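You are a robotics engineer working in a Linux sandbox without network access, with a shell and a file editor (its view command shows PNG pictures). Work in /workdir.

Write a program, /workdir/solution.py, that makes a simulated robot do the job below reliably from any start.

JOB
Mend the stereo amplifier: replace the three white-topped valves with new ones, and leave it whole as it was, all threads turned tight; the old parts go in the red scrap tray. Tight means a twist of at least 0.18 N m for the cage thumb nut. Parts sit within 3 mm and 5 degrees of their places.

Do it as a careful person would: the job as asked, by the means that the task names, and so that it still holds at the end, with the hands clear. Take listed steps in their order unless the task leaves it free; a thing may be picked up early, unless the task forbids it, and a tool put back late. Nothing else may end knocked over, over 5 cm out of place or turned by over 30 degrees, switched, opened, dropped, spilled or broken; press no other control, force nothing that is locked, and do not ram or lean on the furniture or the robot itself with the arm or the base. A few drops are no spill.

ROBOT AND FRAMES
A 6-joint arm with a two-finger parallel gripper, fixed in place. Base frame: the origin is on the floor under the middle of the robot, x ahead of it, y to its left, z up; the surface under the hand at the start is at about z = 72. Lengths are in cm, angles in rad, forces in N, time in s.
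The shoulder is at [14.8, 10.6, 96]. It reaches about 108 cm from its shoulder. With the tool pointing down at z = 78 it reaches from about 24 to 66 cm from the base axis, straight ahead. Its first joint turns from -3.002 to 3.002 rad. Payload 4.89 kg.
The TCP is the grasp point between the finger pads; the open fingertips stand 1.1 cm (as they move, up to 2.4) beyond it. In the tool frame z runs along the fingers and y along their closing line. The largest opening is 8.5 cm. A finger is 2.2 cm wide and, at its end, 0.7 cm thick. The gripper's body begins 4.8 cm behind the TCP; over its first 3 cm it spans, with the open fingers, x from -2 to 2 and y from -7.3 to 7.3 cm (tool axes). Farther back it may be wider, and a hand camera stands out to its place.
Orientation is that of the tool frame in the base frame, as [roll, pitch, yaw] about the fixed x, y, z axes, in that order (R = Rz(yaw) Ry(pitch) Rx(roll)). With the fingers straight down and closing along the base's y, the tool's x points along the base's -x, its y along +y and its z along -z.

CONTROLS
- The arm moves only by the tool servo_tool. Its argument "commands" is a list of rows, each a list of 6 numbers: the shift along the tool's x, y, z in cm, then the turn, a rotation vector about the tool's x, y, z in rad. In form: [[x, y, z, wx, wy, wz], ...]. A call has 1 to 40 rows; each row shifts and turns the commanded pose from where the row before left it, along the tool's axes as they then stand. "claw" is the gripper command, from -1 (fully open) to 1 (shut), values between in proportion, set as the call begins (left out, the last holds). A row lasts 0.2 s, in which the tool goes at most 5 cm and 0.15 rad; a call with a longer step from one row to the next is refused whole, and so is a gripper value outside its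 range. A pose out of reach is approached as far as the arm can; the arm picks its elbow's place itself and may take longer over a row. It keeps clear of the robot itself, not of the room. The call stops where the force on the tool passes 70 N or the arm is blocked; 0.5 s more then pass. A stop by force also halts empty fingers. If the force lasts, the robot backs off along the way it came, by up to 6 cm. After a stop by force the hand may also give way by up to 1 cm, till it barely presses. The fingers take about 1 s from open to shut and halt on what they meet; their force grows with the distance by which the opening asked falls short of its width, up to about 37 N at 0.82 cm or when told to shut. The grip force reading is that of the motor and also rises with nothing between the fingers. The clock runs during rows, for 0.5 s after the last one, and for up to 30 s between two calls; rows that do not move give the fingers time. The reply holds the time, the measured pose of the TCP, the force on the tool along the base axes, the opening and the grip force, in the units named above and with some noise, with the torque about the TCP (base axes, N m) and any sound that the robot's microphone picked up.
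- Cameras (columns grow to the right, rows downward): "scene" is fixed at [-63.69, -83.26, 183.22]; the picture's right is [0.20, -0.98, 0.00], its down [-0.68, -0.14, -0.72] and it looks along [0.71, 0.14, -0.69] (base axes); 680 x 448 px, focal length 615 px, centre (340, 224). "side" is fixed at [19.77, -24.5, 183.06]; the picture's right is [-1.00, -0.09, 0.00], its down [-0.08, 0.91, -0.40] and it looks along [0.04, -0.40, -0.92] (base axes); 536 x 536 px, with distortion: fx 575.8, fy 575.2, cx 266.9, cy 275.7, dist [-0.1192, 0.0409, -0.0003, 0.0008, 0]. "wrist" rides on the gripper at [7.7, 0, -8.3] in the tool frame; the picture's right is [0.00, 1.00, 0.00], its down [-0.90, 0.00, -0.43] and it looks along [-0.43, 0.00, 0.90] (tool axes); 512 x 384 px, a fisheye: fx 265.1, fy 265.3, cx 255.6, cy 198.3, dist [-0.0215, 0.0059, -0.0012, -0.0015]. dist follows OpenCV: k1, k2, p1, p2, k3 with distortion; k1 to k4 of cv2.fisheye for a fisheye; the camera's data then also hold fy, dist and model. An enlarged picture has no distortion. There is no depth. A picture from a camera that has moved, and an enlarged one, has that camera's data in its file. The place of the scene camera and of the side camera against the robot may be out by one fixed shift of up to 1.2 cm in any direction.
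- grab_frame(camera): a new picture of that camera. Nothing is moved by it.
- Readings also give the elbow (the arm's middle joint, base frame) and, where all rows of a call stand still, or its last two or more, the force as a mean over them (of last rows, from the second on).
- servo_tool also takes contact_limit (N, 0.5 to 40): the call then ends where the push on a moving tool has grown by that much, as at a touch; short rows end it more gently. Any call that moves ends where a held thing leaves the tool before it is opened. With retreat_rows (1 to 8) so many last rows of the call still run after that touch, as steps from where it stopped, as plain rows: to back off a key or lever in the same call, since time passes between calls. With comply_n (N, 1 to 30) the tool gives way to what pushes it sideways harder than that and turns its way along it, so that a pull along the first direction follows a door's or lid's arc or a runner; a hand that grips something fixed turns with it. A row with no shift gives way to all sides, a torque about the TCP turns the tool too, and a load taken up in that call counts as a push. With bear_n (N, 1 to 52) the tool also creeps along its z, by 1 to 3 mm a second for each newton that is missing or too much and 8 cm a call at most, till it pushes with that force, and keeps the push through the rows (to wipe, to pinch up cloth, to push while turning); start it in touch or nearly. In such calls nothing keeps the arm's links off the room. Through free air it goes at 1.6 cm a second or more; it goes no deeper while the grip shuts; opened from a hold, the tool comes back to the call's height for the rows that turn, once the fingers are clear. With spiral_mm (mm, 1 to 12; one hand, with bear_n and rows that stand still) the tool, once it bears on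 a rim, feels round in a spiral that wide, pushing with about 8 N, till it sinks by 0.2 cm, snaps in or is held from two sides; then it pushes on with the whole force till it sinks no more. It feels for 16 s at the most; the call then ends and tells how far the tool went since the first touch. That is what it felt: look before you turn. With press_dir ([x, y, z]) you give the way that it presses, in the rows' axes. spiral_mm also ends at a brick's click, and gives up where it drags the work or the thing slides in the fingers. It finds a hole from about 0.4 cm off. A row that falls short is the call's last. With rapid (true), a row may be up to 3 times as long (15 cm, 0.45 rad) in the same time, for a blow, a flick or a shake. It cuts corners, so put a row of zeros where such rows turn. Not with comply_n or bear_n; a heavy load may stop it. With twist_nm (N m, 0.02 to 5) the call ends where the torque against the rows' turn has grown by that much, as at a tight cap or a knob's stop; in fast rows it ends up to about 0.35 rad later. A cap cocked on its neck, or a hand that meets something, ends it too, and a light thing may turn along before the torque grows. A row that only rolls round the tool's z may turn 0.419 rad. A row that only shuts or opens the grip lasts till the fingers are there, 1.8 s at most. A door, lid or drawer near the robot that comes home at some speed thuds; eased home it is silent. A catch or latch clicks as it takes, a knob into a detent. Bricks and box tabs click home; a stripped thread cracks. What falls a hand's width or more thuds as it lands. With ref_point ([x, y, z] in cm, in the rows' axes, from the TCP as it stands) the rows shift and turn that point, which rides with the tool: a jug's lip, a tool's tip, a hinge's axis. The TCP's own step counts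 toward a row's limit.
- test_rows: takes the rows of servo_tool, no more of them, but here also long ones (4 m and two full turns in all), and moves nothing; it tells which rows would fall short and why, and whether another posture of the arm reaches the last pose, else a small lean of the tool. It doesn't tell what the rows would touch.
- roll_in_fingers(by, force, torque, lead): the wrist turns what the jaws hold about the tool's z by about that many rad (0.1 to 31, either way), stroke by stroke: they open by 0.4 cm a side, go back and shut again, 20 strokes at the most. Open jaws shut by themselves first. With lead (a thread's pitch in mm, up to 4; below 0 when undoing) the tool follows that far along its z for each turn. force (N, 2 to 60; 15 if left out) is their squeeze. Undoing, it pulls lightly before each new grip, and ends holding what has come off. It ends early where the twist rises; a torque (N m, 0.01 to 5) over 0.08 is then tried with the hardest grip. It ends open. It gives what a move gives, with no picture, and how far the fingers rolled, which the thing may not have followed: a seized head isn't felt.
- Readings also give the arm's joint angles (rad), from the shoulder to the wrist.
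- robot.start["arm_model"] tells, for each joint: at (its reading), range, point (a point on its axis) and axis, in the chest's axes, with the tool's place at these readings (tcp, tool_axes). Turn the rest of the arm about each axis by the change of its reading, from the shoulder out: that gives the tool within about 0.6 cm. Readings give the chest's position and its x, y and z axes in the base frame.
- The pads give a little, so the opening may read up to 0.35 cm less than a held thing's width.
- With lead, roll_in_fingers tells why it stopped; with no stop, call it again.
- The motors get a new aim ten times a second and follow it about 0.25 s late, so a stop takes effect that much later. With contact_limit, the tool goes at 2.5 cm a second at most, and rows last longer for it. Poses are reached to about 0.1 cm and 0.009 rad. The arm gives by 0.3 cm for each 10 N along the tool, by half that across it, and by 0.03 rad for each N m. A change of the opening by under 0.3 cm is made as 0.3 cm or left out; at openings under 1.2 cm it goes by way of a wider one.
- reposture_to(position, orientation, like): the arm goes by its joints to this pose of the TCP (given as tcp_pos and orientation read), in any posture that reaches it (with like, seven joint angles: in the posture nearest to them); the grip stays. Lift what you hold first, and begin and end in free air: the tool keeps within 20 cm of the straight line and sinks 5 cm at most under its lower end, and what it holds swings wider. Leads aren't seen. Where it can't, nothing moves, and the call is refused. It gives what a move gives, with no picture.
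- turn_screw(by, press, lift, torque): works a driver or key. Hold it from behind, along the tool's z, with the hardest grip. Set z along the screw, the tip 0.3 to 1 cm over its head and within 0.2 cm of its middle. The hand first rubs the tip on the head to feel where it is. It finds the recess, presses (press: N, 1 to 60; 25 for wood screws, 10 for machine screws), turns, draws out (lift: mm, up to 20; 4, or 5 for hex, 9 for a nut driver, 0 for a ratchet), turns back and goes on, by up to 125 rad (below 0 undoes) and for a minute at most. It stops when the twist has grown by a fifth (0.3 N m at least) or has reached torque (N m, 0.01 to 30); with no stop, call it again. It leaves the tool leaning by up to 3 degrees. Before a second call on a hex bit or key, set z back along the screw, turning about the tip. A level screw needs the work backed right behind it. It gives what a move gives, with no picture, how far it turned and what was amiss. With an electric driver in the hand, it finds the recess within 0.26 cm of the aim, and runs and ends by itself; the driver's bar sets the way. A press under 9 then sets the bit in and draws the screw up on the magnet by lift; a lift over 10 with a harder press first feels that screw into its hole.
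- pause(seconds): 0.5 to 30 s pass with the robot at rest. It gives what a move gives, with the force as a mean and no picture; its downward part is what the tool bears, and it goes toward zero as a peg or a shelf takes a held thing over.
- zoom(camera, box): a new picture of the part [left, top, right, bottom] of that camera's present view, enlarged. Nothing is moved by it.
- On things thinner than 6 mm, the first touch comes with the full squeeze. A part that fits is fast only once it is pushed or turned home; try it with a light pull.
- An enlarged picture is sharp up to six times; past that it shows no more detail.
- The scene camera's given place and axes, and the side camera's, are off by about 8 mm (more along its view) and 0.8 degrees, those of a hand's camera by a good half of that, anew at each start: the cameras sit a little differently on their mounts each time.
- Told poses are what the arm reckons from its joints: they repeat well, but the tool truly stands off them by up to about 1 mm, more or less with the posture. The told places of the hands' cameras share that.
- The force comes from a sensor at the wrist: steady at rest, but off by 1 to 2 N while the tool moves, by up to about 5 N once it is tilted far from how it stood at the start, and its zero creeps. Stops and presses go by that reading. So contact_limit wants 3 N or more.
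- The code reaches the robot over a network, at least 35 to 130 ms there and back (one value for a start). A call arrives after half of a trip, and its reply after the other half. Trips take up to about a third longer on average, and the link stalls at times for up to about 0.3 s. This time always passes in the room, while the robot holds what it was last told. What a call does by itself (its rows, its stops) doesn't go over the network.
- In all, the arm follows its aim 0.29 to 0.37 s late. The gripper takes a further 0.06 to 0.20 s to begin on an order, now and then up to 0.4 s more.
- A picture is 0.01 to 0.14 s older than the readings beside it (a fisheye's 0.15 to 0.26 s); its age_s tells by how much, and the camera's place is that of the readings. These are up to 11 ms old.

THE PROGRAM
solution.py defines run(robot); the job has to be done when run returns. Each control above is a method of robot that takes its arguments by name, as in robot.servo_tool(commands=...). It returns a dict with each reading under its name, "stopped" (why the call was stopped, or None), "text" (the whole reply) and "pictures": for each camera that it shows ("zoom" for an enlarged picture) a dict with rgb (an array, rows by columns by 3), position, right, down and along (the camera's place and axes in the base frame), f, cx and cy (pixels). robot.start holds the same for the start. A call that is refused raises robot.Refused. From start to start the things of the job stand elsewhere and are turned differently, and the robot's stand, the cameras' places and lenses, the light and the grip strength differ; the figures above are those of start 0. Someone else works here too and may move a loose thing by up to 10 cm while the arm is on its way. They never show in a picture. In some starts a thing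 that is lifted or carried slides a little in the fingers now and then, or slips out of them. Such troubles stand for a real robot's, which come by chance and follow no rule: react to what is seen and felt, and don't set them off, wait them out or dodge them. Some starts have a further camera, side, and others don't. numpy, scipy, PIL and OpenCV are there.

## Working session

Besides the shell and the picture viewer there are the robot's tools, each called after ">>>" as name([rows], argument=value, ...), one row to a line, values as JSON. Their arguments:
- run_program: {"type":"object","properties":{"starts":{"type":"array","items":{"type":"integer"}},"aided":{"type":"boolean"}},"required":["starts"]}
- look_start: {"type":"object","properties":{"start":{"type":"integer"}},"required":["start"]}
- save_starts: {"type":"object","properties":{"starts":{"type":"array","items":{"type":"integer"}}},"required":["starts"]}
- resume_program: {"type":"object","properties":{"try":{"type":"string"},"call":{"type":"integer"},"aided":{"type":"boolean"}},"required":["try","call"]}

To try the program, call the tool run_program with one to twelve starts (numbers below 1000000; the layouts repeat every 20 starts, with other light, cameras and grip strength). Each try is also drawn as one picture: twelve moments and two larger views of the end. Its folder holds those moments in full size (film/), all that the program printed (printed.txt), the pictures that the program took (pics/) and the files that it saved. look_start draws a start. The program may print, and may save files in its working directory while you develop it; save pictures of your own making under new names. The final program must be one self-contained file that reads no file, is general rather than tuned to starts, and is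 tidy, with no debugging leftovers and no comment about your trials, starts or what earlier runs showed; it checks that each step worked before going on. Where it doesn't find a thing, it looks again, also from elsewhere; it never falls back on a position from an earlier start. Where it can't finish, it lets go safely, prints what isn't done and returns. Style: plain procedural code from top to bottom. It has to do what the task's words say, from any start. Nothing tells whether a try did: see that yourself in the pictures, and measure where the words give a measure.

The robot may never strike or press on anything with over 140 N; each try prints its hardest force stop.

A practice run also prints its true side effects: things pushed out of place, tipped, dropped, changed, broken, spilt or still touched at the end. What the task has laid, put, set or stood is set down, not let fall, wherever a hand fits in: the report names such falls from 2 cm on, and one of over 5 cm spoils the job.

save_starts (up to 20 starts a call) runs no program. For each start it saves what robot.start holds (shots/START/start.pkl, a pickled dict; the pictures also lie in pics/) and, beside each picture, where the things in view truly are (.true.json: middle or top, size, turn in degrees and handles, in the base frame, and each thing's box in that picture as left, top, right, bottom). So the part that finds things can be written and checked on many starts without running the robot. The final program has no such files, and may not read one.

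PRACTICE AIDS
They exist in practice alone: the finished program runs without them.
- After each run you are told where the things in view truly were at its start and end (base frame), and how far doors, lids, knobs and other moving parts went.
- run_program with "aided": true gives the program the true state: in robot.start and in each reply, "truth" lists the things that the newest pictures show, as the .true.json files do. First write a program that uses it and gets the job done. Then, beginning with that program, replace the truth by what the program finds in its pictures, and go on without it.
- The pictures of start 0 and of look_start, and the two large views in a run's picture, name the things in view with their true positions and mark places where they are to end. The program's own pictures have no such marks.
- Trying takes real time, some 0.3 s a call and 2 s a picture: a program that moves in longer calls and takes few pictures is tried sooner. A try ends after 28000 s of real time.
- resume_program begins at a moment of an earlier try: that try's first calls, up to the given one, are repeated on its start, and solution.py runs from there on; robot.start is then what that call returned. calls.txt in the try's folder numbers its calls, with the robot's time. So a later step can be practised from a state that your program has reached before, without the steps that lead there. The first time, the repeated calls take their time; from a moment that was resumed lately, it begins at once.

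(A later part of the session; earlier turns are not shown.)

```bash
cd /workdir && cat src/c_motion.py
```

```text
# ---------------------------------------------------------------- moving the arm

def note(arm, reading):
    arm.update(reading=reading, place=np.array(reading['tcp_pos'], float),
               axes=Rotation.from_euler('xyz', reading['orientation']).as_matrix())


def arm_of(robot):
    """What is known of the arm: its measured and commanded pose, and its camera in the tool frame."""
    arm = dict(robot=robot, mount=np.zeros(6), held=None, refuge=None)
    note(arm, robot.start)
    picture = robot.start['pictures']['wrist']
    lens = {name: picture[name] @ arm['axes'] for name in ('right', 'down', 'along')}
    arm.update(aim=arm['place'], aim_axes=arm['axes'],
               lens=dict(picture, position=(picture['position'] - arm['place']) @ arm['axes'], **lens),
               pivot=np.add(robot.start['chest position'], robot.start['arm_model']['point'][0]))
    return arm


def downward(yaw):
    """The tool's axes with the fingers straight down and the camera on the side that yaw points to."""
    return turned(yaw) @ np.diag([1.0, -1.0, -1.0])


def leaning(yaw, lean):
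    """The same with the fingertips swung by lean towards the camera's side."""
    return downward(yaw) @ Rotation.from_euler('y', lean).as_matrix()


def levelled(axes):
    return downward(np.arctan2(axes[1, 0], axes[0, 0]))


def bearing(arm, place):
    return np.arctan2(place[1] - arm['pivot'][1], place[0] - arm['pivot'][0])


def wrapped(angle):
    return (angle + np.pi) % (2 * np.pi) - np.pi


def wrist(arm):
    return arm['reading']['joint angles'][-1]


def heard(arm, sound):
    return any(line.startswith('heard') and sound in line for line in arm['reading']['text'].splitlines())


def servo(arm, rows, **options):
    """Runs the rows and keeps track of the commanded pose. True if a touch or a twist ended them."""
    rows, begin = np.array(rows, float), arm['aim']
    note(arm, arm['robot'].servo_tool(commands=rows.tolist(), **options))
    for row in rows:
        arm['aim'] = arm['aim'] + arm['aim_axes'] @ row[:3]
        arm['aim_axes'] = arm['aim_axes'] @ Rotation.from_rotvec(row[3:]).as_matrix()
    stop = arm['reading']['stopped'] or ''
    if "row's line" in stop and not rows[:, 3:].sum(0).round(1).any():
        way = (arm['aim'] - begin) / max(np.linalg.norm(arm['aim'] - begin), 1e-6)
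        arm['aim'] = begin + way * ((arm['place'] - begin) @ way)
    elif stop:
        arm.update(aim=arm['place'], aim_axes=arm['axes'])
    if 'left the tool' in stop:
        arm['held'] = None
        raise Mishap('a part slipped out of the fingers')
    if stop and 'asked' not in stop and 'spiral_mm' not in options:
        raise Mishap('the arm was stopped')
    if 'out of reach' in arm['reading']['text']:
        arm.update(aim=arm['place'], aim_axes=arm['axes'])
        raise Mishap('a place is out of reach')
    return bool(stop)


def row_between(place, axes, goal, goal_axes):
    return np.r_[(goal - place) @ axes, Rotation.from_matrix(axes.T @ goal_axes).as_rotvec()]


def go(arm, place, axes=None, step=4.0, **options):
    """Moves straight to a pose, step cm a row, and comes to rest. True if a touch ended the move."""
    whole = row_between(arm['aim'], arm['aim_axes'], place, arm['aim_axes'] if axes is None else axes)
    count = int(np.ceil(max(np.linalg.norm(whole[:3]) / step, np.linalg.norm(whole[3:]) / 0.14, 1)))
    rows = [np.r_[whole[:3] @ Rotation.from_rotvec(whole[3:] * i / count).as_matrix(), whole[3:]] / count
            for i in range(count)] + [STILL] * 2
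    if any(servo(arm, rows[i:i + 40], **options) for i in range(0, len(rows), 40)):
        return True
    if np.linalg.norm(arm['reading']['force']) < 2:
        lean = Rotation.from_matrix(arm['axes'] @ arm['aim_axes'].T).as_rotvec()
        arm['aim'] = arm['place'] - np.clip(arm['place'] - arm['aim'], -0.07, 0.07)
        arm['aim_axes'] = Rotation.from_rotvec(-np.clip(lean, -0.0055, 0.0055)).as_matrix() @ arm['axes']
    return False


def roll(arm, angle, sink=0.0, **options):
    """Turns the tool about its own axis while it sinks by so much. True if a twist ended the turn."""
    count = max(int(np.ceil(abs(angle) / 0.4)), 1)
    return servo(arm, [[0, 0, sink / count, 0, 0, angle / count]] * count, **options)


def roll_needed(arm, place, axes):
    """The roll to make here, the way that the wrist allows, before moving on to a downward pose."""
    swing = wrapped(bearing(arm, place) - bearing(arm, arm['aim']))
    turn = row_between(arm['aim'], arm['aim_axes'], place, axes)[5]
    return np.clip(wrapped(wrist(arm) + swing + turn) - swing, -WRIST_END, WRIST_END) - wrist(arm)


def at_height(place, z):
    return np.r_[place[:2], z]


def rise(arm, z, **options):
    return z > arm['aim'][2] + 0.2 and go(arm, at_height(arm['aim'], z), **options)


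def travel(arm, place, axes, z=None):
    """Rises to the height z, passes over to a downward pose and comes down to it."""
    rise(arm, place[2] if z is None else z)
    angle = roll_needed(arm, place, axes)
    if abs(angle) > 0.7:
        roll(arm, angle)
    if z is not None and z > place[2] + 0.2:
        go(arm, at_height(place, z), axes)
    go(arm, place, axes)


def reachable(arm, poses):
    """Whether the arm can pass through these (place, axes) poses from where it is."""
    angle = roll_needed(arm, *poses[0])
    poses = [(arm['aim'], arm['aim_axes'] @ turned(angle))] + list(poses)
    rows = [[0, 0, 0, 0, 0, angle / 2]] * 2 + [row_between(*a, *b).tolist() for a, b in zip(poses, poses[1:])]
    return 'every row is in reach' in arm['robot'].test_rows(commands=np.array(rows, float).tolist())['text']


def swing_over(arm, place):
    """Turns the whole arm towards a place high over the bench and moves there. False if it cannot."""
    heading, pivot = bearing(arm, place), arm['pivot']
    angle = wrapped(heading - bearing(arm, arm['aim']))
    turns = [turned(part) for part in np.linspace(0, angle, int(abs(angle) / 0.1) + 2)[1:]]
    way = [(pivot + turn @ (arm['aim'] - pivot), turn @ arm['aim_axes']) for turn in turns]
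    way.append((place, downward(heading + np.pi)))
    if not reachable(arm, way):
        return False
    for pose in way:
        go(arm, *pose)
    return True


def lower(arm, z):
    """Sinks slowly to the height z through what should be free air."""
    if go(arm, at_height(arm['aim'], z), step=0.4, contact_limit=6):
        raise Mishap('something is in the way of the hand')


def feel_down(arm, z):
    """Creeps down till it touches, at most to the height z. True if it touched."""
    return go(arm, at_height(arm['aim'], z), step=0.1, contact_limit=4)


def feel_in(arm, push, width):
    """Bears down with the held part and feels round for its seat in a spiral."""
    servo(arm, [STILL] * 3, bear_n=push, spiral_mm=width)
    arm.update(aim=arm['place'], aim_axes=arm['axes'])
    say('spiral', arm['reading']['stopped'], heard(arm, 'snap'))  #D


def set_jaws(arm, opening):
    servo(arm, [STILL], claw=1 - 2 * opening / 8.5)
    arm.update(held=None, refuge=None)


def grip(arm, width):
    servo(arm, [STILL], claw=1)
    arm['held'] = width
    check_hold(arm)


def check_hold(arm):
    if abs(arm['reading']['width'] - arm['held']) > 0.4:
        arm['held'] = None
        raise Mishap('the fingers do not hold the part')


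def bring_over(arm, point, target):
    """Shifts the tool so that a point in its frame, as measured, stands right above target."""
    miss = at_height(target - arm['place'] - arm['axes'] @ point, 0)
    if np.linalg.norm(miss) > 0.05:
        go(arm, arm['aim'] + miss)


def clearance(place, axes, things):
    """How far the hand and its camera stay from these (pose, shape) things."""
    gaps = []
    for pose, shape in things:
        ends = np.array([box[:6] for box in shape], float).reshape(-1, 3, 2)
        points = within(pose, place + HAND[:, :3] @ axes.T)[:, None]
        gaps.append(np.min(np.linalg.norm(points - np.clip(points, ends[..., 0], ends[..., 1]), axis=-1) - HAND[:, 3:]))
    return min(gaps)


# ---------------------------------------------------------------- looking from the wrist

def look(arm):
    return view_of(arm['robot'].grab_frame(camera='wrist')['pictures']['wrist'], arm['mount'])


def look_closely(arm, point, half=2.6):
    """An enlarged view of so many cm round a point."""
    lens = arm['lens']
    sides = {name: arm['axes'] @ lens[name] for name in ('right', 'down', 'along')}
    view = view_of(dict(lens, position=arm['place'] + arm['axes'] @ lens['position'], **sides), arm['mount'])
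    size = int(np.clip(half * view['f'] / np.linalg.norm(point - view['eye']), 43, 150))
    u, v = np.clip(pixels(view, point), size, np.array(lens['rgb'].shape[1::-1]) - size).astype(int).tolist()
    picture = arm['robot'].zoom(camera='wrist', box=[u - size, v - size, u + size, v + size])['pictures']['zoom']
    return view_of(picture, arm['mount'])


def rings_seen(arm, rings, guess, reach, least=0.45):
    """The centre of such circles near guess, or None."""
    score, centre = find_rings(look_closely(arm, guess, reach + rings[0][0] + 0.6), rings, guess, reach)
    say('rings', rings[0], round(score, 2), (centre - guess).round(2), DBG.get('rings'))  #D
    return centre if score > least else None


def camera_over(arm, point, z, axes):
    """The place of the tool at height z from which its camera looks straight down on a point."""
    return at_height(point - axes[:, 0] * arm['lens']['position'][0], z)
```

```bash
cd /workdir && sed -n 1,400p src/d_job.py
```

```text
# ---------------------------------------------------------------- finding the work

def across(pose):
    """Downward tool axes that close along a thing's x, with the camera at its front."""
    return downward(pose[3] - np.pi / 2)


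def along(pose):
    """Downward tool axes that close along a thing's y."""
    return downward(pose[3] + np.pi)


def amplifier_in(view):
    ahead = view['axes'][:, 2]
    return find_shape(view, CLOSED_AMPLIFIER, view['eye'] + ahead * (BENCH_Z - view['eye'][2]) / ahead[2], 50)[1]


def amplifier_guesses(arm):
    """Likely poses of the amplifier: from the first pictures, then from a sweep to both sides."""
    pictures, first = arm['robot'].start['pictures'], bearing(arm, arm['place'])
    for camera in ('scene', 'side', 'wrist'):
        if camera in pictures:
            yield amplifier_in(view_of(pictures[camera]))
    for swing in (0, 0.6, 1.2, -0.6, -1.2):
        if swing_over(arm, at_height(arm['pivot'] + turned(first + swing) @ [60, 0, 0], BENCH_Z + SURVEY)):
            yield amplifier_in(look(arm))


def measure_amplifier(arm, amp):
    """Sights both nuts from several sides, which also shows how the wrist camera sits, and feels the height."""
    travel(arm, at(amp, 0, 2, SURVEY), across(amp))
    nuts = np.array([at(amp, x, 0, NUT_SEAT) for x in STUD_X])
    views = [(look_closely(arm, nut, 4.5), index) for index, nut in enumerate(nuts)]
    scores, nuts = zip(*[find_rings(view, NUT_RINGS, nuts[index], 2.5, (-2, -1, 0, 1, 2)) for view, index in views])
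    say('far nuts', np.round(scores, 2))  #D
    eye = views[0][0]['eye']
    rays = (nuts - eye) / (eye - nuts)[:, 2:]
    nuts = eye + rays * np.ptp(STUD_X) / np.linalg.norm(rays[1] - rays[0])
    if min(scores) < 0.35 or abs(nuts[0, 2] - amp[2] - NUT_SEAT) > 4:
        return None
    for index, turns in enumerate(((0, 2, -1.7), (-1.7, 2, 0))):
        for turn in turns:
            axes, nut = turned(turn) @ across(amp), nuts[index]
            travel(arm, nut + 5.7 * UP if turn else camera_over(arm, nut, nut[2] + 7.7, axes), axes)
            views.append((look_closely(arm, nut, 3.2), index))
    set_jaws(arm, 0)
    for reach, heights in ((1.5, np.arange(-1.2, 1.3, 0.4)), (0.3, (0,))):
        sightings = []
        for view, index in views:
            view = view_of(view, arm['mount'])
            score, seen = find_rings(view, NUT_RINGS, nuts[index], reach, heights)
            say('cal', index, round(score, 2))  #D
            if score > 0.35:
                sightings.append((view, index, seen))
        if min(sum(index == i for _, index, _ in sightings) for i in (0, 1)) < 3:
            return None
        arm['mount'], nuts, miss = fit_mount(sightings, nuts)
    board = felt_height(arm, nuts[1], across(amp)) - STUD_TOP
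    arm['mount'], nuts, miss = fit_mount(sightings, nuts, board + NUT_SEAT)
    span = nuts[1] - nuts[0]
    say('mount', arm['mount'].round(3), 'miss', miss.round(3), 'span', np.linalg.norm(span).round(3), 'board', board)  #D
    if np.median(miss) > 0.06 or abs(np.linalg.norm(span) - np.ptp(STUD_X)) > 0.3:
        return None
    return np.r_[nuts.mean(0)[:2], board, np.arctan2(span[1], span[0])]


def felt_height(arm, top, axes):
    """The height at which the shut fingers touch a thing whose top should be here."""
    travel(arm, top + (SHUT_TIPS + 3.3) * UP, axes)
    lower(arm, top[2] + SHUT_TIPS + 1.5)
    if not feel_down(arm, top[2] + SHUT_TIPS - 1.5):
        raise Mishap('a thing is not where it was seen')
    return arm['place'][2] - SHUT_TIPS


def find_amplifier(arm):
    for guess in amplifier_guesses(arm):
        arm['mount'] = np.zeros(6)
        if swing_over(arm, guess[:3] + SURVEY * UP):
            score, rough = find_shape(look(arm), CLOSED_AMPLIFIER, guess[:3], 20)
            say('amp', round(score, 2), guess.round(2), rough.round(2))  #D
            amp = measure_amplifier(arm, rough) if score > 0.45 else None
            rise(arm, BENCH_Z + SURVEY)
            if amp is not None:
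                return amp
    raise Mishap('the amplifier was not found')


def views_of_board(arm, amp):
    """Views from above the amplifier and from as far to each side as the arm gets."""
    views = []
    for choices in ((0,), (20, 10), (-20, -10)):
        for x in choices:
            if reachable(arm, [(at(amp, x, 2, SURVEY), across(amp))]):
                travel(arm, at(amp, x, 2, SURVEY), across(amp))
                views.append(look(arm))
                break
    return views


def beside_amplifier(views, amp, shape, name):
    """The pose of a symmetric thing on the board to either side of the amplifier, from the first view that shows it."""
    for view in views:
        for side in (at(amp, -28, 3, 0), at(amp, 28, 3, 0)):
            score, pose = find_shape(view, shape, side, 13)
            say(name, round(score, 2), within(amp, pose[:3]).round(2))  #D
            if score > 0.5 and np.linalg.norm(pose[:3] - side) < 15:
                return np.r_[pose[:3], amp[3] + wrapped(2 * (pose[3] - amp[3])) / 2]
    raise Mishap(f'{name} was not found')


def bare_board(views, amp, grid):
    """Which points of the grid have the colour of the board in front of the amplifier."""
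    bare = np.zeros(grid.shape[:2], bool)
    strip = np.array([[at(amp, x, -9, 0) for x in range(-14, 15)]])
    for view in views:
        image = tones(view['rgb'])
        change = cv2.GaussianBlur(sample(view, image, grid), (0, 0), 0.7) - np.median(sample(view, image, strip)[0], 0)
        bare |= (np.hypot(change[..., 1], change[..., 2]) < 0.16) & (change[..., 0] > -0.6)
    return cv2.morphologyEx(bare.astype(np.uint8), cv2.MORPH_CLOSE, np.ones((3, 3)))


def free_place(arm, amp, grid, bare, things, half, wanted, axes):
    """The pose nearest to wanted, in easy reach, where so large a footprint lies on bare board, clear of things."""
    size = tuple(2 * int(h / 0.5) + 1 for h in half[::-1])
    places = grid[cv2.erode(bare, np.ones(size)) > 0]
    for pose, shape in things:
        corners = within(amp, np.array([at(pose, x, y, 0) for box in shape for x in box[:2] for y in box[2:4]]))
        local = within(amp, places)
        gap = np.abs(local - np.clip(local, corners.min(0), corners.max(0)))[:, :2]
        places = places[(gap > np.add(half, 1.5)).any(1)]
    while len(places):
        place = np.r_[places[np.linalg.norm(places - wanted, axis=1).argmin()], amp[3]]
        if reachable(arm, [(at(place, x, 0, z), axes) for x, z in ((0, CARRY_CAGE), (4, 5), (-4, 5))]):
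            say('place', within(amp, place[:3]).round(1))  #D
            return place
        places = places[np.linalg.norm(places - place[:3], axis=1) > 4]
    raise Mishap('there is no room to put the parts down')


def survey_bench(arm, bench):
    """Finds the amplifier, the tray and the new valves, and picks places to put the cage and the nuts down."""
    amp = bench['amp'] = find_amplifier(arm)
    views = views_of_board(arm, amp)
    tray = beside_amplifier(views, amp, TRAY, 'the scrap tray')
    holder = beside_amplifier(views, amp, HOLDER, 'the holder with the new valves')
    grid = level_grid(amp[:3], 48, 0.5, turned(amp[3]))
    bare = bare_board(views, amp, grid)
    cv2.imwrite('bare.png', bare[::-1] * 255)  #D
    things = [(amp, AMPLIFIER + CONTROLS), (tray, TRAY), (holder, HOLDER)]
    side = -np.sign(within(amp, tray[:3])[0])
    cage_park = free_place(arm, amp, grid, bare, things, (12.2, 4.5), at(amp, 29 * side, -5, 0), along(amp))
    things.append((cage_park, CAGE))
    nut_parks = []
    for x in STUD_X:
        nut_parks.append(free_place(arm, amp, grid, bare, things, (4.5, 2), at(amp, x / 2, -9, 0), across(amp)))
        things.append((nut_parks[-1], NUT))
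    bench.update(tray=tray, holder=holder, spares=list(HOLDER_X), cage_park=cage_park,
                 cage=amp + [0, 0, DECK, 0], nut_parks=nut_parks, nuts=[at(amp, x, 0, NUT_SEAT - NUT_HEIGHT) for x in STUD_X])
    pickle.dump((arm['mount'], bench), open('bench.pkl', 'wb'))  #D


# ---------------------------------------------------------------- setting down

def set_down(arm, place, axes, z):
    """Carries the held part at the height z to a pose of the tool, lowers it till it stands and lets go."""
    arm['refuge'] = None
    travel(arm, place + 4 * UP, axes, z)
    check_hold(arm)
    lower(arm, place[2] + 2.2)
    if not feel_down(arm, place[2] - 1):
        raise Mishap('there is nothing to stand on')
    set_jaws(arm, arm['held'] + 1.5)
    rise(arm, z)


def let_go(arm, bench):
    """Sets down whatever is still in the fingers at its refuge, and takes the hand clear."""
    if arm['held'] and arm['refuge']:
        set_down(arm, *arm['refuge'])
    set_jaws(arm, min(arm['reading']['width'] + 1.5, 8.5))
    rise(arm, (bench['amp'][2] if 'amp' in bench else BENCH_Z) + CARRY_NUT + 2)
    if 'amp' in bench:
        go(arm, at(bench['amp'], 0, 0, CARRY_CAGE), levelled(arm['aim_axes']))


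# ---------------------------------------------------------------- loose nuts

def obstacles(bench):
    return [(bench['amp'], CLOSED_AMPLIFIER + CONTROLS), (bench['tray'], TRAY), (bench['holder'], HOLDER)]


def can_lie_at(bench, top):
    """Whether a loose nut can have its top here: it rests on what stands below, or else on the bench."""
    amp, grounds = bench['amp'], []
    for pose, shape in obstacles(bench):
        x, y, _ = within(pose, top)
        grounds += [box[5] for box in shape if box[0] < x < box[1] and box[2] < y < box[3] and box[6]]
    height = top[2] - NUT_HEIGHT - amp[2]
    on_stud = min(np.linalg.norm(top - at(amp, x, 0, NUT_SEAT)) for x in STUD_X) < 1.5
    return not on_stud and (abs(height - max(grounds)) < 0.6 if grounds else height < 0.6)


def nut_guesses(arm, bench, index):
    """Likely tops of a loose nut: where it was left, then all that is round and of its size on the bench."""
    amp, left = bench['amp'], bench['nuts'][index] + NUT_HEIGHT * UP
    nearest = np.clip(within(amp, left)[0], -24, 24)
    for x in (nearest, *sorted((-24, -16, -4, 4, 16, 24), key=lambda x: abs(x - nearest))):
        above = at(amp, x, 3, CARRY_CAGE)
        if reachable(arm, [(above, across(amp))]):
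            travel(arm, above, across(amp))
            yield left
            tiles = level_grid(at(amp, x, 0, NUT_HEIGHT), 16, 8, turned(amp[3]))[1:].reshape(-1, 3)
            for tile in tiles[np.linalg.norm((tiles - left)[:, :2], axis=1).argsort()]:
                view = look_closely(arm, tile, 7.5)
                fits = [find_rings(view, NUT_RINGS, tile, 5.5, (ledge,)) for ledge in LEDGES]
                score, guess = max(fits, key=lambda fit: fit[0] * can_lie_at(bench, fit[1]))
                say('tile', within(amp, tile).round(), round(score, 2), within(amp, guess).round(1))  #D
                if score > 0.42 and can_lie_at(bench, guess):
                    yield guess


def find_nut(arm, bench, index):
    """The point that a loose nut lies on, and whether it lies upside down."""
    nuts = bench['nuts']
    for guess in nut_guesses(arm, bench, index):
        view = look_closely(arm, guess, 3.5)
        score, top = find_rings(view, OVERTURNED_RINGS, guess, 1.5)
        overturned = find_rings(view, BOSS_RINGS, top, 0.1)[0] > 0.25
        say('overturned', overturned)  #D
        if not overturned or score < 0.6:
            score, top = find_rings(view, NUT_RINGS, guess, 1.5)
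        say('nut', round(score, 2), within(bench['amp'], top).round(2))  #D
        if score > 0.42 and can_lie_at(bench, top):
            if np.linalg.norm(top - NUT_HEIGHT * UP - nuts[1 - index]) < 1.5:
                nuts[1 - index] = nuts[index]
            nuts[index] = top - NUT_HEIGHT * UP
            return nuts[index], overturned
    raise Mishap('a nut was not found')


def pinch_pose(point, yaw, lean):
    """The pose in which leaning fingers flank a nut that lies on this point, their tips just clear."""
    axes = leaning(yaw, lean)
    return point + (0.2 + 1.05 * np.cos(lean) + 1.1 * abs(np.sin(lean))) * UP - 1.25 * axes[:, 2], axes


def room_at_nut(arm, bench, index, choices):
    """The first of these (yaw, lean, ...) with which the hand has room at a nut and the arm gets there."""
    amp, point = bench['amp'], bench['nuts'][index]
    things = obstacles(bench) + [(np.r_[bench['nuts'][1 - index], 0], NUT)]
    for yaw, *leans in choices:
        poses = [pinch_pose(point, yaw, lean) for lean in leans]
        above = [(at_height(poses[0][0], amp[2] + CARRY_NUT), axes) for axes in (downward(yaw), poses[0][1])]
        if min(clearance(*pose, things) for pose in poses) > 0.2 and reachable(arm, above + poses):
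            say('room', round(wrapped(yaw - amp[3]), 2), np.round(leans, 2))  #D
            return yaw, leans[0]
    raise Mishap('there is no room for the hand at a nut')


def pinch_nut(arm, point, yaw, lean, z):
    """Comes down from the height z, looks once more from close by, and grips a loose nut."""
    place, axes = pinch_pose(point, yaw, lean)
    set_jaws(arm, NUT_WIDTH + 1.5)
    travel(arm, at_height(place, z), downward(yaw))
    go(arm, place + 13 * UP, axes)
    lower(arm, place[2] + 3.4)
    top = rings_seen(arm, BORE_RINGS, point + NUT_HEIGHT * UP, 1)
    if top is None:
        raise Mishap('a nut has moved')
    bring_over(arm, (point - place) @ axes, top)
    lower(arm, place[2])
    grip(arm, NUT_WIDTH)


def turn_nut_over(arm, bench, index):
    """Gives a nut two quarter turns about the closing line; in between it stands on its rim."""
    point, back, forth = bench['nuts'][index], np.radians(-35), np.radians(55)
    yaws = [bearing(arm, point) + turn for turn in sorted(np.arange(-8, 9) / 4, key=abs)]
    yaw, _ = room_at_nut(arm, bench, index, [(yaw, back, forth) for yaw in yaws])
    pinch_nut(arm, point, yaw, back, bench['amp'][2] + CARRY_NUT)
    for on_rim in (True, False):
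        place, axes = pinch_pose(point, yaw, forth)
        rise(arm, arm['aim'][2] + 1.5)
        go(arm, place + 1.5 * UP, axes)
        feel_down(arm, place[2] - 0.5)
        set_jaws(arm, NUT_WIDTH + (0.5 if on_rim else 1.5))
        if on_rim:
            point = point + turned(yaw) @ [1.7, 0, 0]
            place, axes = pinch_pose(point, yaw, back)
            rise(arm, arm['aim'][2] + 0.7)
            go(arm, place + 0.7 * UP, axes)
            lower(arm, place[2])
            grip(arm, NUT_WIDTH)
    bench['nuts'][index] = point
    rise(arm, bench['amp'][2] + CARRY_NUT)


def take_nut(arm, bench, index):
    """Picks a loose nut up; one that is cramped or upside down is first put right where there is room."""
    amp, z, room = bench['amp'], bench['amp'][2] + CARRY_NUT, bench['cage_park'][:3]
    choices = [(amp[3] - np.pi / 2 + turn, lean) for lean in np.radians([0, -15, 15, -25, 25, -35, 40])
               for turn in sorted(np.arange(-12, 13) / 4, key=abs)]
    for _ in range(4):
        point, overturned = find_nut(arm, bench, index)
        if overturned and np.linalg.norm(point - room) < 4:
            turn_nut_over(arm, bench, index)
        else:
            yaw, lean = room_at_nut(arm, bench, index, choices)
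            pinch_nut(arm, point, yaw, lean, z)
            if not overturned and not lean:
                return
            bench['nuts'][index] = room
            set_down(arm, *pinch_pose(room, yaw, lean), z)
        go(arm, arm['aim'], levelled(arm['aim_axes']))
    raise Mishap('a nut cannot be put the right way up')


# ---------------------------------------------------------------- nuts on their studs

def grip_nut_on_stud(arm, amp, seat, height):
    """Looks for a nut that stands so high over its seat, and grips it. False if the stud is bare."""
    set_jaws(arm, NUT_WIDTH + 1.5)
    travel(arm, seat + 5 * UP, across(amp), amp[2] + CARRY_NUT)
    if rings_seen(arm, WHEEL_RINGS, seat + height * UP, 0.8) is None:
        return False
    roll(arm, WRIST_END - wrist(arm))
    lower(arm, seat[2] + NUT_GRIP + height)
    bring_over(arm, np.zeros(3), seat)
    grip(arm, NUT_WIDTH)
    return True


def threaded(arm):
    """Pulls lightly at the held nut; if the thread holds, comes back."""
    place = arm['aim']
    holds = go(arm, place + 0.7 * UP, step=0.1, contact_limit=6)
    if holds:
        go(arm, place)
    return holds


def unscrew(arm, z):
    """Undoes the nut in the fingers stroke by stroke, and ends with it loose in them."""
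    for stroke in range(1, 12):
        roll(arm, -STROKE, -RISE * STROKE)
        if stroke >= 6 and not threaded(arm) and not rise(arm, z + 4, step=0.4, contact_limit=8):
            return
        set_jaws(arm, NUT_WIDTH + 1)
        roll(arm, STROKE, arm['aim'][2] - z)
        grip(arm, NUT_WIDTH)
    raise Mishap('a nut does not come off')


def nut_refuge(bench, index):
    amp = bench['amp']
    return at(bench['nut_parks'][index], 0, 0, NUT_HEIGHT + NUT_GRIP), across(amp), amp[2] + CARRY_NUT


def remove_nut(arm, bench, index):
    amp = bench['amp']
    seat = at(amp, STUD_X[index], 0, NUT_SEAT)
    if grip_nut_on_stud(arm, amp, seat, 0):
        unscrew(arm, seat[2] + NUT_GRIP)
    else:
        take_nut(arm, bench, index)
    set_down(arm, *nut_refuge(bench, index))
    bench['nuts'][index] = bench['nut_parks'][index][:3]


def start_thread(arm, seat, in_hand, axes):
    """Sets the held nut on its stud and gives it a first turn, till a light pull shows that the thread has it."""
    start = seat[2] + NUT_GRIP + RISE * THREAD
    for width in (4, 6, 8, 6):
        travel(arm, at_height(seat, start + 2.5), axes)
        bring_over(arm, in_hand, seat)
        feel_down(arm, start - 0.7)
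        say('nut touch', round(arm['place'][2] - start, 2))  #D
        feel_in(arm, 10, width)
        roll(arm, 0.8, 0.1)
        if threaded(arm):
            return
    raise Mishap('a nut does not take to its thread')


def tighten(arm):
    """Turns on in small steps, well into the rise of the twist. True if the nut has borne enough of it."""
    rest, twists = np.clip(arm['reading']['torque'][2], -0.03, 0.03), []
    for step in range(28):
        servo(arm, [[0, 0, 0, 0, 0, 0.05], STILL, STILL])
        twists.append(arm['reading']['torque'][2] - rest)
        firm = np.flatnonzero(np.array(twists) > TIGHT)
        loose = step >= 7 and max(twists) < 0.08
        if loose or sum(twists[-3:]) > 3 * 2 * TIGHT or (len(firm) >= 3 and step >= firm[0] + 8):
            break
    say('tighten', rest, np.round(twists, 2).tolist())  #D
    return np.mean(sorted(twists)[-3:]) > 1.25 * TIGHT
```

```bash
cd /workdir && sed -n 400,760p src/d_job.py
```

```text
def screw_down(arm, seat):
    """Runs a started nut down stroke by stroke till it is seated, and tightens it."""
    left, seated = THREAD - 0.8, False
    for _ in range(16):
        set_jaws(arm, NUT_WIDTH + 1)
        roll(arm, -WRIST_END - wrist(arm))
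        go(arm, seat + (NUT_GRIP + RISE * max(left, 0)) * UP, levelled(arm['aim_axes']))
        grip(arm, NUT_WIDTH)
        begin = wrist(arm)
        if seated and tighten(arm):
            return
        seated = roll(arm, WRIST_END - wrist(arm), RISE * np.clip(left, 0, STROKE), twist_nm=0.15)
        left -= wrist(arm) - begin
        seated = seated or left < -1
        say('stroke', seated, round(left, 2), arm['reading']['torque'][2])  #D
    raise Mishap('a nut does not get tight')


def fit_nut(arm, bench, index):
    amp = bench['amp']
    seat, in_hand = at(amp, STUD_X[index], 0, NUT_SEAT), (NUT_GRIP + NUT_HEIGHT) * UP
    if not grip_nut_on_stud(arm, amp, seat, RISE * THREAD):
        take_nut(arm, bench, index)
        arm['refuge'] = nut_refuge(bench, index)
        top = rings_seen(arm, NUT_RINGS, arm['place'] - NUT_GRIP * UP, 0.6)
        if top is None or np.linalg.norm((top - arm['place'])[:2]) > 0.25:
            raise Mishap('a nut sits askew in the fingers')
        in_hand = (top - NUT_HEIGHT * UP - arm['place']) @ arm['axes'] * [1, 0, 1]
        say('nut in hand', in_hand.round(2))  #D
        travel(arm, at_height(seat, amp[2] + CARRY_NUT), across(amp))
        check_hold(arm)
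        start_thread(arm, seat, in_hand, across(amp))
    elif not threaded(arm):
        start_thread(arm, seat, in_hand, across(amp))
    screw_down(arm, seat)
    bench['nuts'][index] = seat - NUT_HEIGHT * UP
    set_jaws(arm, NUT_WIDTH + 1.5)
    rise(arm, amp[2] + CARRY_NUT)


# ---------------------------------------------------------------- the cage

def holes_of(cage):
    return [at(cage, x, 0, CAGE_PLATE) for x in STUD_X]


def cage_guesses(arm, bench):
    """Likely poses of the cage: where it was left, where its shape shows on the board, and on the amplifier."""
    amp, park = bench['amp'], bench['cage_park']
    yield bench['cage']
    for x, y, reach in ((0, 7, 13), (8, 12, 25), (-8, 2, 25)):
        if reachable(arm, [(at(park, x, y, SURVEY), across(amp))]):
            travel(arm, at(park, x, y, SURVEY), across(amp))
            score, cage = find_shape(look(arm), CAGE, park[:3], reach, park[3] + np.arange(-6, 6) * np.pi / 12)
            say('cage', round(score, 2), within(amp, cage[:3]).round(2), round(cage[3] - amp[3], 3))  #D
            if score > 0.45:
                yield cage
    yield amp + [0, 0, DECK, 0]


def find_cage(arm, bench):
    """The pose of the cage, measured by its two holes."""
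    for cage in cage_guesses(arm, bench):
        holes = []
        for hole in holes_of(cage):
            travel(arm, camera_over(arm, hole, bench['amp'][2] + CARRY_NUT + 1, across(cage)), across(cage))
            holes.append(rings_seen(arm, HOLE_RINGS, hole, 1.6))
        if all(hole is not None for hole in holes):
            span = holes[1] - holes[0]
            if abs(np.linalg.norm(span) - np.ptp(STUD_X)) < 0.4:
                return np.r_[np.mean(holes, 0)[:2], cage[2], np.arctan2(span[1], span[0])]
    raise Mishap('the cage was not found')


def take_cage(arm, bench):
    """Finds the cage and lifts it by its handle; gives the middle of its top plate in the tool frame."""
    amp, park, z = bench['amp'], bench['cage_park'], bench['amp'][2] + CARRY_CAGE
    cage = bench['cage'] = find_cage(arm, bench)
    handle = at(cage, 0, 0, CAGE_TOP + CAGE_GRIP)
    set_jaws(arm, HANDLE_WIDTH + 3)
    travel(arm, at_height(handle, z), along(cage))
    lower(arm, handle[2] + 4)
    if cage[2] < amp[2] + 1 and rings_seen(arm, HOLE_RINGS, holes_of(cage)[0], 0.5) is None:
        raise Mishap('the cage has moved')
    lower(arm, handle[2])
    grip(arm, HANDLE_WIDTH)
    plate = (at(cage, 0, 0, CAGE_PLATE) - arm['place']) @ arm['axes'] * [1, 0, 1]
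    if rise(arm, z, step=0.5, contact_limit=10):
        go(arm, at_height(arm['aim'], handle[2]), step=0.5)
        raise Mishap('the cage is caught')
    check_hold(arm)
    bench['cage'], arm['refuge'] = park, (at(park, 0, 0, CAGE_TOP + CAGE_GRIP), along(amp), z)
    return plate


def remove_cage(arm, bench):
    take_cage(arm, bench)
    set_down(arm, *arm['refuge'])


def held_by_studs(arm):
    """Whether the cage in the fingers, raised a little, is kept from moving sideways."""
    place = arm['aim'] + 0.3 * UP
    go(arm, place)
    held = go(arm, place + arm['axes'][:, 1], step=0.1, contact_limit=4)
    go(arm, place, step=0.3)
    feel_down(arm, place[2] - 1)
    say('held by studs', held)  #D
    return held


def fit_cage(arm, bench):
    amp, plate = bench['amp'], take_cage(arm, bench)
    top = at(amp, 0, 0, DECK + CAGE_TOP)
    home = top + CAGE_GRIP * UP
    go(arm, at_height(home, arm['aim'][2]), along(amp), step=2)
    check_hold(arm)
    lower(arm, home[2] + 3.8)
    bring_over(arm, plate, home)
    feel_down(arm, home[2] - 0.7)
    say('cage touch', round(arm['place'][2] - home[2], 2))  #D
    if arm['place'][2] > home[2] + 1 and not held_by_studs(arm):
        feel_in(arm, 10, 8)
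        feel_down(arm, home[2] - 0.7)
        if not held_by_studs(arm):
            raise Mishap('the cage does not go over the studs')
    bench['cage'] = amp + [0, 0, DECK, 0]
    set_jaws(arm, HANDLE_WIDTH + 2.5)
    rise(arm, top[2] + SHUT_TIPS + 3.3)
    set_jaws(arm, 0)
    if felt_height(arm, top, along(amp)) > top[2] + 0.3:
        raise Mishap('the cage does not sit on the deck')
    say('cage top', round(arm['place'][2] - SHUT_TIPS - top[2], 2))  #D
    rise(arm, amp[2] + CARRY_NUT + 2)


# ---------------------------------------------------------------- the old valves

def valve_top(amp, x):
    return at(amp, x, 0, VALVE_IN_SOCKET + VALVE_LENGTH)


def white_topped(arm, amp, x):
    """Whether the top of the valve in a socket is about as bright as the deck beside it."""
    top = valve_top(amp, x)
    travel(arm, camera_over(arm, top, amp[2] + CARRY_NUT + 2, along(amp)), along(amp))
    view = look_closely(arm, top, 3.5)
    brightness = tones(view['rgb'])[..., 0].copy()
    cap, deck = (np.median(sample(view, brightness, level_grid(centre, 0.5, 0.1)))
                 for centre in (top - 0.3 * UP, at(amp, x, -3.2, DECK)))
    say('white', x, round(cap - deck, 2))  #D
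    return cap - deck > -0.2


def find_worn_valves(arm, bench):
    bench['worn'] = [x for x in SOCKET_X if white_topped(arm, bench['amp'], x)]
    if len(bench['worn']) != 3:
        raise Mishap('there are not three white-topped valves')


def lift_valve(arm, top, axes, z):
    """Draws an upright valve up to the height z; gives its foot in the tool frame."""
    set_jaws(arm, VALVE_WIDTH + 1.8)
    travel(arm, top + 4 * UP, axes, z)
    bring_over(arm, 4 * UP, top)
    lower(arm, top[2] + VALVE_GRIP)
    grip(arm, VALVE_WIDTH)
    foot = (top - VALVE_LENGTH * UP - arm['place']) @ arm['axes'] * [1, 0, 1]
    rise(arm, top[2] + 1.5, step=0.2)
    rise(arm, z)
    check_hold(arm)
    return foot


def way_into_tray(arm, tray, lane, z):
    """Poses that bring the held valve into a lane of the tray, lying as flat as the arm can make it."""
    yaw = tray[3] + np.pi / 2
    for lean in np.radians([57, 50, 42, 34, 26, 15]):
        axes = leaning(yaw, lean)
        place = at(tray, lane, 4, TRAY_FLOOR + 0.8 * np.sin(lean)) - (VALVE_LENGTH + VALVE_GRIP) * axes[:, 2]
        for share in (1, 0.4):
            way = [(at_height(arm['aim'], z), downward(yaw)), (at_height(place, z), leaning(yaw, lean * share)),
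                   (place + 5 * UP, axes), (place, axes)]
            if reachable(arm, way + [(place - 3 * axes[:, 2] + 2 * UP, axes)]):
                say('lean', np.degrees(lean), share)  #D
                return way
    raise Mishap('the scrap tray is out of reach')


def tray_in_place(arm, tray):
    """Whether the view down into the tray shows red within its rim and none round it."""
    view = look(arm)
    red = (tones(view['rgb'])[..., 1] > 1).astype(np.float32)
    inside, outside = (sample(view, red, np.array([
        [at(tray, x, 5.9 + margin, TRAY_RIM) for x in range(-7, 8)] +
        [at(tray, side * (8.4 + margin), y / 2, TRAY_RIM) for side in (-1, 1) for y in range(-4, 8)]])).mean()
        for margin in (-1.4, 1.6))
    say('tray', round(inside, 2), round(outside, 2))  #D
    return inside - 3 * outside > 0.4


def lay_in_tray(arm, bench, lane):
    amp, z = bench['amp'], bench['amp'][2] + CARRY_VALVE
    for looks_left in (2, 1, 0):
        start, above, hover, lying = way_into_tray(arm, bench['tray'], lane, z)
        travel(arm, *start)
        go(arm, *above)
        go(arm, *hover, step=2)
        if not looks_left or tray_in_place(arm, bench['tray']):
            break
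        go(arm, *above)
        go(arm, at(amp, within(amp, bench['tray'][:3])[0] / 2, 0, CARRY_VALVE), start[1])
        bench['tray'] = beside_amplifier([look(arm)], amp, TRAY, 'the scrap tray')
    check_hold(arm)
    arm['refuge'] = None
    feel_down(arm, lying[0][2] - 1)
    say('lay touch', round(arm['place'][2] - lying[0][2], 2))  #D
    servo(arm, [STILL] * 3, claw=1 - 2 * (VALVE_WIDTH + 1.2) / 8.5)
    arm['held'] = None
    go(arm, arm['aim'] - 3 * arm['axes'][:, 2] + 2 * UP)
    go(arm, *above)
    go(arm, *start)


def valves_in_tray(arm, bench):
    """How many white tops a view from above shows in the tray."""
    amp, tray = bench['amp'], bench['tray']
    axes = downward(tray[3] + np.pi / 2)
    for share in (0.8, 0.6, 0.4):
        above = at(amp, within(amp, tray[:3])[0] * share, 0, CARRY_VALVE)
        if reachable(arm, [(above, axes)]):
            travel(arm, above, axes)
            break
    view = look_closely(arm, tray[:3], 11)
    colours = sample(view, view['rgb'], level_grid(at(tray, 0, 0, 2.5), 8, 0.2, turned(tray[3]))[13:-13])
    white = colours.min(-1) > np.median(colours[..., 0])
    say('white area', share, white.sum() * 0.2 ** 2)  #D
    return round(white.sum() * 0.2 ** 2 / WHITE_TOP)


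def scrap_valve(arm, bench, index):
    amp, x, z = bench['amp'], bench['worn'][index], bench['amp'][2] + CARRY_VALVE
    if white_topped(arm, amp, x):
        lift_valve(arm, valve_top(amp, x), along(amp), z)
        arm['refuge'] = (valve_top(amp, x) + VALVE_GRIP * UP, along(amp), z)
        lay_in_tray(arm, bench, TRAY_LANES[index])
    if valves_in_tray(arm, bench) <= index:
        raise Mishap('an old valve is missing from the tray')


# ---------------------------------------------------------------- the new valves

def find_new_valve(arm, bench, x):
    """The top of a new valve for this socket: one that stands loose in it, or else one in the holder."""
    amp, holder = bench['amp'], bench['holder']
    travel(arm, camera_over(arm, valve_top(amp, x), amp[2] + CARRY_NUT + 2, along(amp)), along(amp))
    if rings_seen(arm, SOCKET_RINGS, at(amp, x, 0, SOCKET_TOP), 0.5, 0.7) is None:
        top = rings_seen(arm, VALVE_RINGS, valve_top(amp, x) + 0.5 * UP, 1)
        if top is None:
            raise Mishap('a socket is not free')
        return top
    for spare in sorted(HOLDER_X[::-1], key=lambda spare: spare not in bench['spares']):
        top = at(holder, spare, 0, VALVE_IN_HOLDER + VALVE_LENGTH)
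        travel(arm, camera_over(arm, top, amp[2] + CARRY_NUT - 2, along(holder)), along(holder), amp[2] + CARRY_NUT)
        top = rings_seen(arm, VALVE_RINGS, top, 1)
        if top is not None:
            bench['spares'] = [other for other in bench['spares'] if other != spare]
            return top
    bench['holder'] = beside_amplifier(views_of_board(arm, amp), amp, HOLDER, 'the holder with the new valves')
    raise Mishap('a new valve was not found')


def push_home(arm, depth):
    """Pushes the held valve down in small steps. True if it snapped into its socket."""
    for _ in range(round(depth / 0.2)):
        servo(arm, [[0, 0, 0.1, 0, 0, 0]] * 2 + [STILL] * 2)
        say('push', arm['reading']['force'][2], heard(arm, 'snap'))  #D
        if heard(arm, 'snap'):
            return True
    return False


def fit_valve(arm, bench, x):
    amp, z = bench['amp'], bench['amp'][2] + CARRY_VALVE
    top, home = find_new_valve(arm, bench, x), valve_top(amp, x) + VALVE_GRIP * UP
    foot = lift_valve(arm, top, along(amp), z)
    arm['refuge'] = (top + VALVE_GRIP * UP, along(amp), z)
    travel(arm, home + 6 * UP, along(amp), z)
    check_hold(arm)
    lower(arm, home[2] + 2.5)
    for depth, spiral in ((1.0, 0), (1.4, 0), (1.0, 4), (1.4, 8)):
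        bring_over(arm, foot, home)
        feel_down(arm, home[2])
        say('valve touch', round(arm['place'][2] - home[2], 2), foot.round(2))  #D
        if spiral:
            feel_in(arm, 26, spiral)
        if heard(arm, 'snap') or push_home(arm, depth):
            break
        go(arm, arm['place'] + 1.2 * UP, along(amp), step=0.3)
    else:
        raise Mishap('a new valve does not go into its socket')
    set_jaws(arm, VALVE_WIDTH + 1.8)
    rise(arm, amp[2] + CARRY_NUT)


# ---------------------------------------------------------------- the job

def persist(arm, bench, step, *which):
    """Does a step; after a mishap it lets go, and starts the step afresh by looking."""
    for attempt in range(5):
        try:
            if attempt:
                let_go(arm, bench)
            say('STEP', step.__name__, which, arm['reading']['time'])  #D
            return step(arm, bench, *which)
        except Mishap as mishap:
            say('MISHAP', mishap, arm['reading']['stopped']); print('mishap', step.__name__, which, mishap)  #D
            last = mishap
    raise last


def run(robot):
    arm, bench = arm_of(robot), {}
    to_do = ['opening the amplifier', 'scrapping the old valves', 'fitting the new valves', 'closing the amplifier']
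    try:
        persist(arm, bench, survey_bench)
        for index in (0, 1):
            persist(arm, bench, remove_nut, index)
        persist(arm, bench, remove_cage)
        to_do.pop(0)
        persist(arm, bench, find_worn_valves)
        for index in range(3):
            persist(arm, bench, scrap_valve, index)
        to_do.pop(0)
        for x in bench['worn'][::-1]:
            persist(arm, bench, fit_valve, x)
        to_do.pop(0)
        persist(arm, bench, fit_cage)
        for index in (0, 1):
            persist(arm, bench, fit_nut, index)
        rise(arm, bench['amp'][2] + CARRY_CAGE)
        print('The three valves are replaced and the amplifier is closed.')
    except (Mishap, robot.Refused) as mishap:
        print(f'Stopped because {mishap}. Not done: {", ".join(to_do)}.')
        try:
            let_go(arm, bench)
        except (Mishap, robot.Refused) as mishap:
            print(f'The hand could not be taken clear: {mishap}.')
```

```bash
cd /workdir && cat dev/e17.py && cat dev/drops.py && python3 dev/drops.py 023 && for d in runs/023_*; do echo == $d; cat $d/printed.txt | head -30; done
```

```text
def run(robot):
    arm, bench = arm_of(robot), {}
    rng = np.random.default_rng(int(abs(sum(robot.start['pictures']['wrist']['position'])) * 1000) + 1)
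    persist(arm, bench, survey_bench)
    amp = bench['amp']
    for index in (0, 1):
        seat = at(amp, STUD_X[index], 0, NUT_SEAT)
        grip_nut_on_stud(arm, amp, seat, 0)
        try:
            unscrew(arm, seat[2] + NUT_GRIP)
            go(arm, arm['aim'] + turned(rng.uniform(0, 6.28)) @ [rng.uniform(.2, .7), 0, 0])
        except Mishap:
            pass
        set_jaws(arm, 5)
        robot.pause(seconds=2)
        say('DROPPED', index)
        let_go(arm, bench)
        try:
            persist(arm, bench, remove_nut, index)
            print('recovered', index)
        except Mishap as m:
            print('FAILED', m)
            let_go(arm, bench)
import sys,glob,re; sys.path.insert(0,'dev')
from lg import *
for d in sorted(glob.glob(f'runs/{sys.argv[1]}_start*')):
    L=load(d); loc=locf(d); out=[]
    for i,e in enumerate(L):
        if e['call']=='pause':
            for j in range(i+5,len(L)):
                t=[t for t in L[j].get('truth',[]) if 'nut' in t['name'] and np.linalg.norm(loc(t['centre'])-[10.8,0,90.6])>.2 and (not out or np.linalg.norm(loc(t['centre'])-[-5.5,-9.8,75.5])>.8)]
                if t: out.append((loc(t[0]['centre']).round(1).tolist(),t[0]['tilt'])); break
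    t=open(d+'/dbg.txt').read()
    print(d[-2:],out,re.findall(r'\] room (.*)',t),'tiles',t.count('tile'),open(d+'/printed.txt').read().count('recovered'))
41 [([-7.6, 2.1, 90.6], 180), ([7.2, -0.5, 1.4], 90)] ['-1.57 [0.]', '1.35 [-0.61  0.96]', '-1.57 [0.]', '-1.57 [-0.26]', '-1.57 [0.]', '-1.57 [0.]'] tiles 17 2
42 [([-7.7, 2.0, 90.6], 180), ([10.2, 4.9, 80.7], 180)] ['-1.57 [0.]', '1.03 [-0.61  0.96]', '-1.57 [0.]'] tiles 2 1
44 [([-25.0, 6.4, 75.5], 0), ([11.1, -32.4, 0.7], 0)] ['-1.57 [0.]', '-1.57 [-0.61]', '1.43 [0.]', '1.43 [0.]', '-1.82 [0.]'] tiles 23 1
45 [([-11.2, -6.9, 75.5], 180), ([12.0, 5.2, 80.7], 0)] ['-1.82 [-0.26]', '2.03 [-0.61  0.96]', '-1.57 [0.]'] tiles 6 1
46 [([-27.1, -0.3, 75.5], 180), ([-27.1, -0.3, 75.5], 180)] ['-1.57 [-0.26]', '-1.57 [0.]', '-1.57 [0.]', '-1.57 [0.]', '-1.57 [0.]', '-0.07 [-0.26]', '-0.07 [-0.26]', '-1.57 [-0.26]', '-1.82 [0.]'] tiles 172 0
48 [([-8.9, 4.7, 81.0], 30), ([-9.0, 4.8, 81.0], 31)] ['-1.57 [0.]', '-1.57 [0.]', '-1.57 [0.]', '-1.82 [0.]', '-1.82 [0.]'] tiles 314 0
51 [([-8.7, -8.7, 75.5], 180), ([25.6, -1.0, 75.5], 0)] ['-1.57 [-0.26]', '2.24 [-0.61  0.96]', '-1.57 [0.]', '-1.57 [0.]'] tiles 9 2
52 [([-7.3, 1.8, 90.6], 180), ([14.3, -8.3, 75.5], 180)] ['-1.57 [0.]', '2.02 [-0.61  0.96]', '-1.57 [0.]', '2.96 [0.44]'] tiles 3 1
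55 [([-17.2, 5.2, 75.5], 0), ([7.8, 2.2, 90.6], 180)] ['-3.07 [-0.26]', '-1.57 [0.]', '-1.57 [0.]', '2.02 [-0.61  0.96]', '-1.57 [0.]'] tiles 4 2
57 [([-10.1, 5.0, 80.7], 180), ([-10.1, 5.0, 80.7], 180)] ['-1.57 [0.]', '-1.57 [0.]', '-1.82 [-0.26]', '1.43 [0.26]', '-1.82 [0.]', '-1.57 [0.]', '-0.07 [-0.44]'] tiles 43 0
== runs/023_start41
recovered 0
mishap remove_nut (1,) a part slipped out of the fingers
recovered 1
== runs/023_start42
recovered 0
mishap remove_nut (1,) there is no room for the hand at a nut
mishap remove_nut (1,) there is no room for the hand at a nut
mishap remove_nut (1,) there is no room for the hand at a nut
mishap remove_nut (1,) there is no room for the hand at a nut
mishap remove_nut (1,) there is no room for the hand at a nut
FAILED there is no room for the hand at a nut
== runs/023_start44
recovered 0
mishap remove_nut (1,) something is in the way of the hand
mishap remove_nut (1,) there is no room for the hand at a nut
mishap remove_nut (1,) a nut has moved
mishap remove_nut (1,) a nut has moved
mishap remove_nut (1,) something is in the way of the hand
FAILED something is in the way of the hand
== runs/023_start45
recovered 0
mishap remove_nut (1,) there is no room for the hand at a nut
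mishap remove_nut (1,) there is no room for the hand at a nut
mishap remove_nut (1,) there is no room for the hand at a nut
mishap remove_nut (1,) there is no room for the hand at a nut
mishap remove_nut (1,) there is no room for the hand at a nut
FAILED there is no room for the hand at a nut
== runs/023_start46
mishap remove_nut (0,) a nut has moved
mishap remove_nut (0,) the fingers do not hold the part
mishap remove_nut (0,) the fingers do not hold the part
mishap remove_nut (0,) the fingers do not hold the part
mishap remove_nut (0,) the fingers do not hold the part
FAILED the fingers do not hold the part
mishap remove_nut (1,) a nut has moved
mishap remove_nut (1,) a nut has moved
mishap remove_nut (1,) there is no room for the hand at a nut
mishap remove_nut (1,) a nut has moved
mishap remove_nut (1,) something is in the way of the hand
FAILED something is in the way of the hand
== runs/023_start48
mishap remove_nut (0,) the fingers do not hold the part
mishap remove_nut (0,) the fingers do not hold the part
mishap remove_nut (0,) the fingers do not hold the part
mishap remove_nut (0,) the fingers do not hold the part
mishap remove_nut (0,) the fingers do not hold the part
FAILED the fingers do not hold the part
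mishap remove_nut (1,) there is no room for the hand at a nut
mishap remove_nut (1,) there is no room for the hand at a nut
mishap remove_nut (1,) there is no room for the hand at a nut
mishap remove_nut (1,) there is no room for the hand at a nut
mishap remove_nut (1,) there is no room for the hand at a nut
FAILED there is no room for the hand at a nut
== runs/023_start51
recovered 0
recovered 1
== runs/023_start52
recovered 0
mishap remove_nut (1,) a nut has moved
mishap remove_nut (1,) a place is out of reach
mishap remove_nut (1,) a place is out of reach
mishap remove_nut (1,) a place is out of reach
mishap remove_nut (1,) a place is out of reach
FAILED a place is out of reach
Traceback (most recent call last):
  File "solution.py", line 1269, in run
    persist(arm, bench, remove_nut, index)
    ~~~~~~~^^^^^^^^^^^^^^^^^^^^^^^^^^^^^^^
  File "solution.py", line 1213, in persist
    raise last
  File "solution.py", line 1207, in persist
    let_go(arm, bench)
    ~~~~~~^^^^^^^^^^^^
  File "solution.py", line 677, in let_go
    rise(arm, (bench['amp'][2] if 'amp' in bench else BENCH_Z) + CARRY_NUT + 2)
    ~~~~^^^^^^^^^^^^^^^^^^^^^^^^^^^^^^^^^^^^^^^^^^^^^^^^^^^^^^^^^^^^^^^^^^^^^^^
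  File "solution.py", line 379, in rise
    return z > arm['aim'][2] + 0.2 and go(arm, at_height(arm['aim'], z), **options)
                                       ~~^^^^^^^^^^^^^^^^^^^^^^^^^^^^^^^^^^^^^^^^^^
  File "solution.py", line 352, in go
    if any(servo(arm, rows[i:i + 40], **options) for i in range(0, len(rows), 40)):
       ~~~^^^^^^^^^^^^^^^^^^^^^^^^^^^^^^^^^^^^^^^^^^^^^^^^^^^^^^^^^^^^^^^^^^^^^^^^
  File "solution.py", line 352, in <genexpr>
    if any(servo(arm, rows[i:i + 40], **options) for i in range(0, len(rows), 40)):
           ~~~~~^^^^^^^^^^^^^^^^^^^^^^^^^^^^^^^^
  File "solution.py", line 338, in servo
    raise Mishap('a place is out of reach')
== runs/023_start55
recovered 0
recovered 1
== runs/023_start57
mishap remove_nut (0,) the fingers do not hold the part
mishap remove_nut (0,) the fingers do not hold the part
mishap remove_nut (0,) there is no room for the hand at a nut
mishap remove_nut (0,) something is in the way of the hand
mishap remove_nut (0,) something is in the way of the hand
FAILED something is in the way of the hand
mishap remove_nut (1,) there is no room for the hand at a nut
mishap remove_nut (1,) there is no room for the hand at a nut
mishap remove_nut (1,) something is in the way of the hand
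mishap remove_nut (1,) the fingers do not hold the part
mishap remove_nut (1,) something is in the way of the hand
FAILED something is in the way of the hand
```

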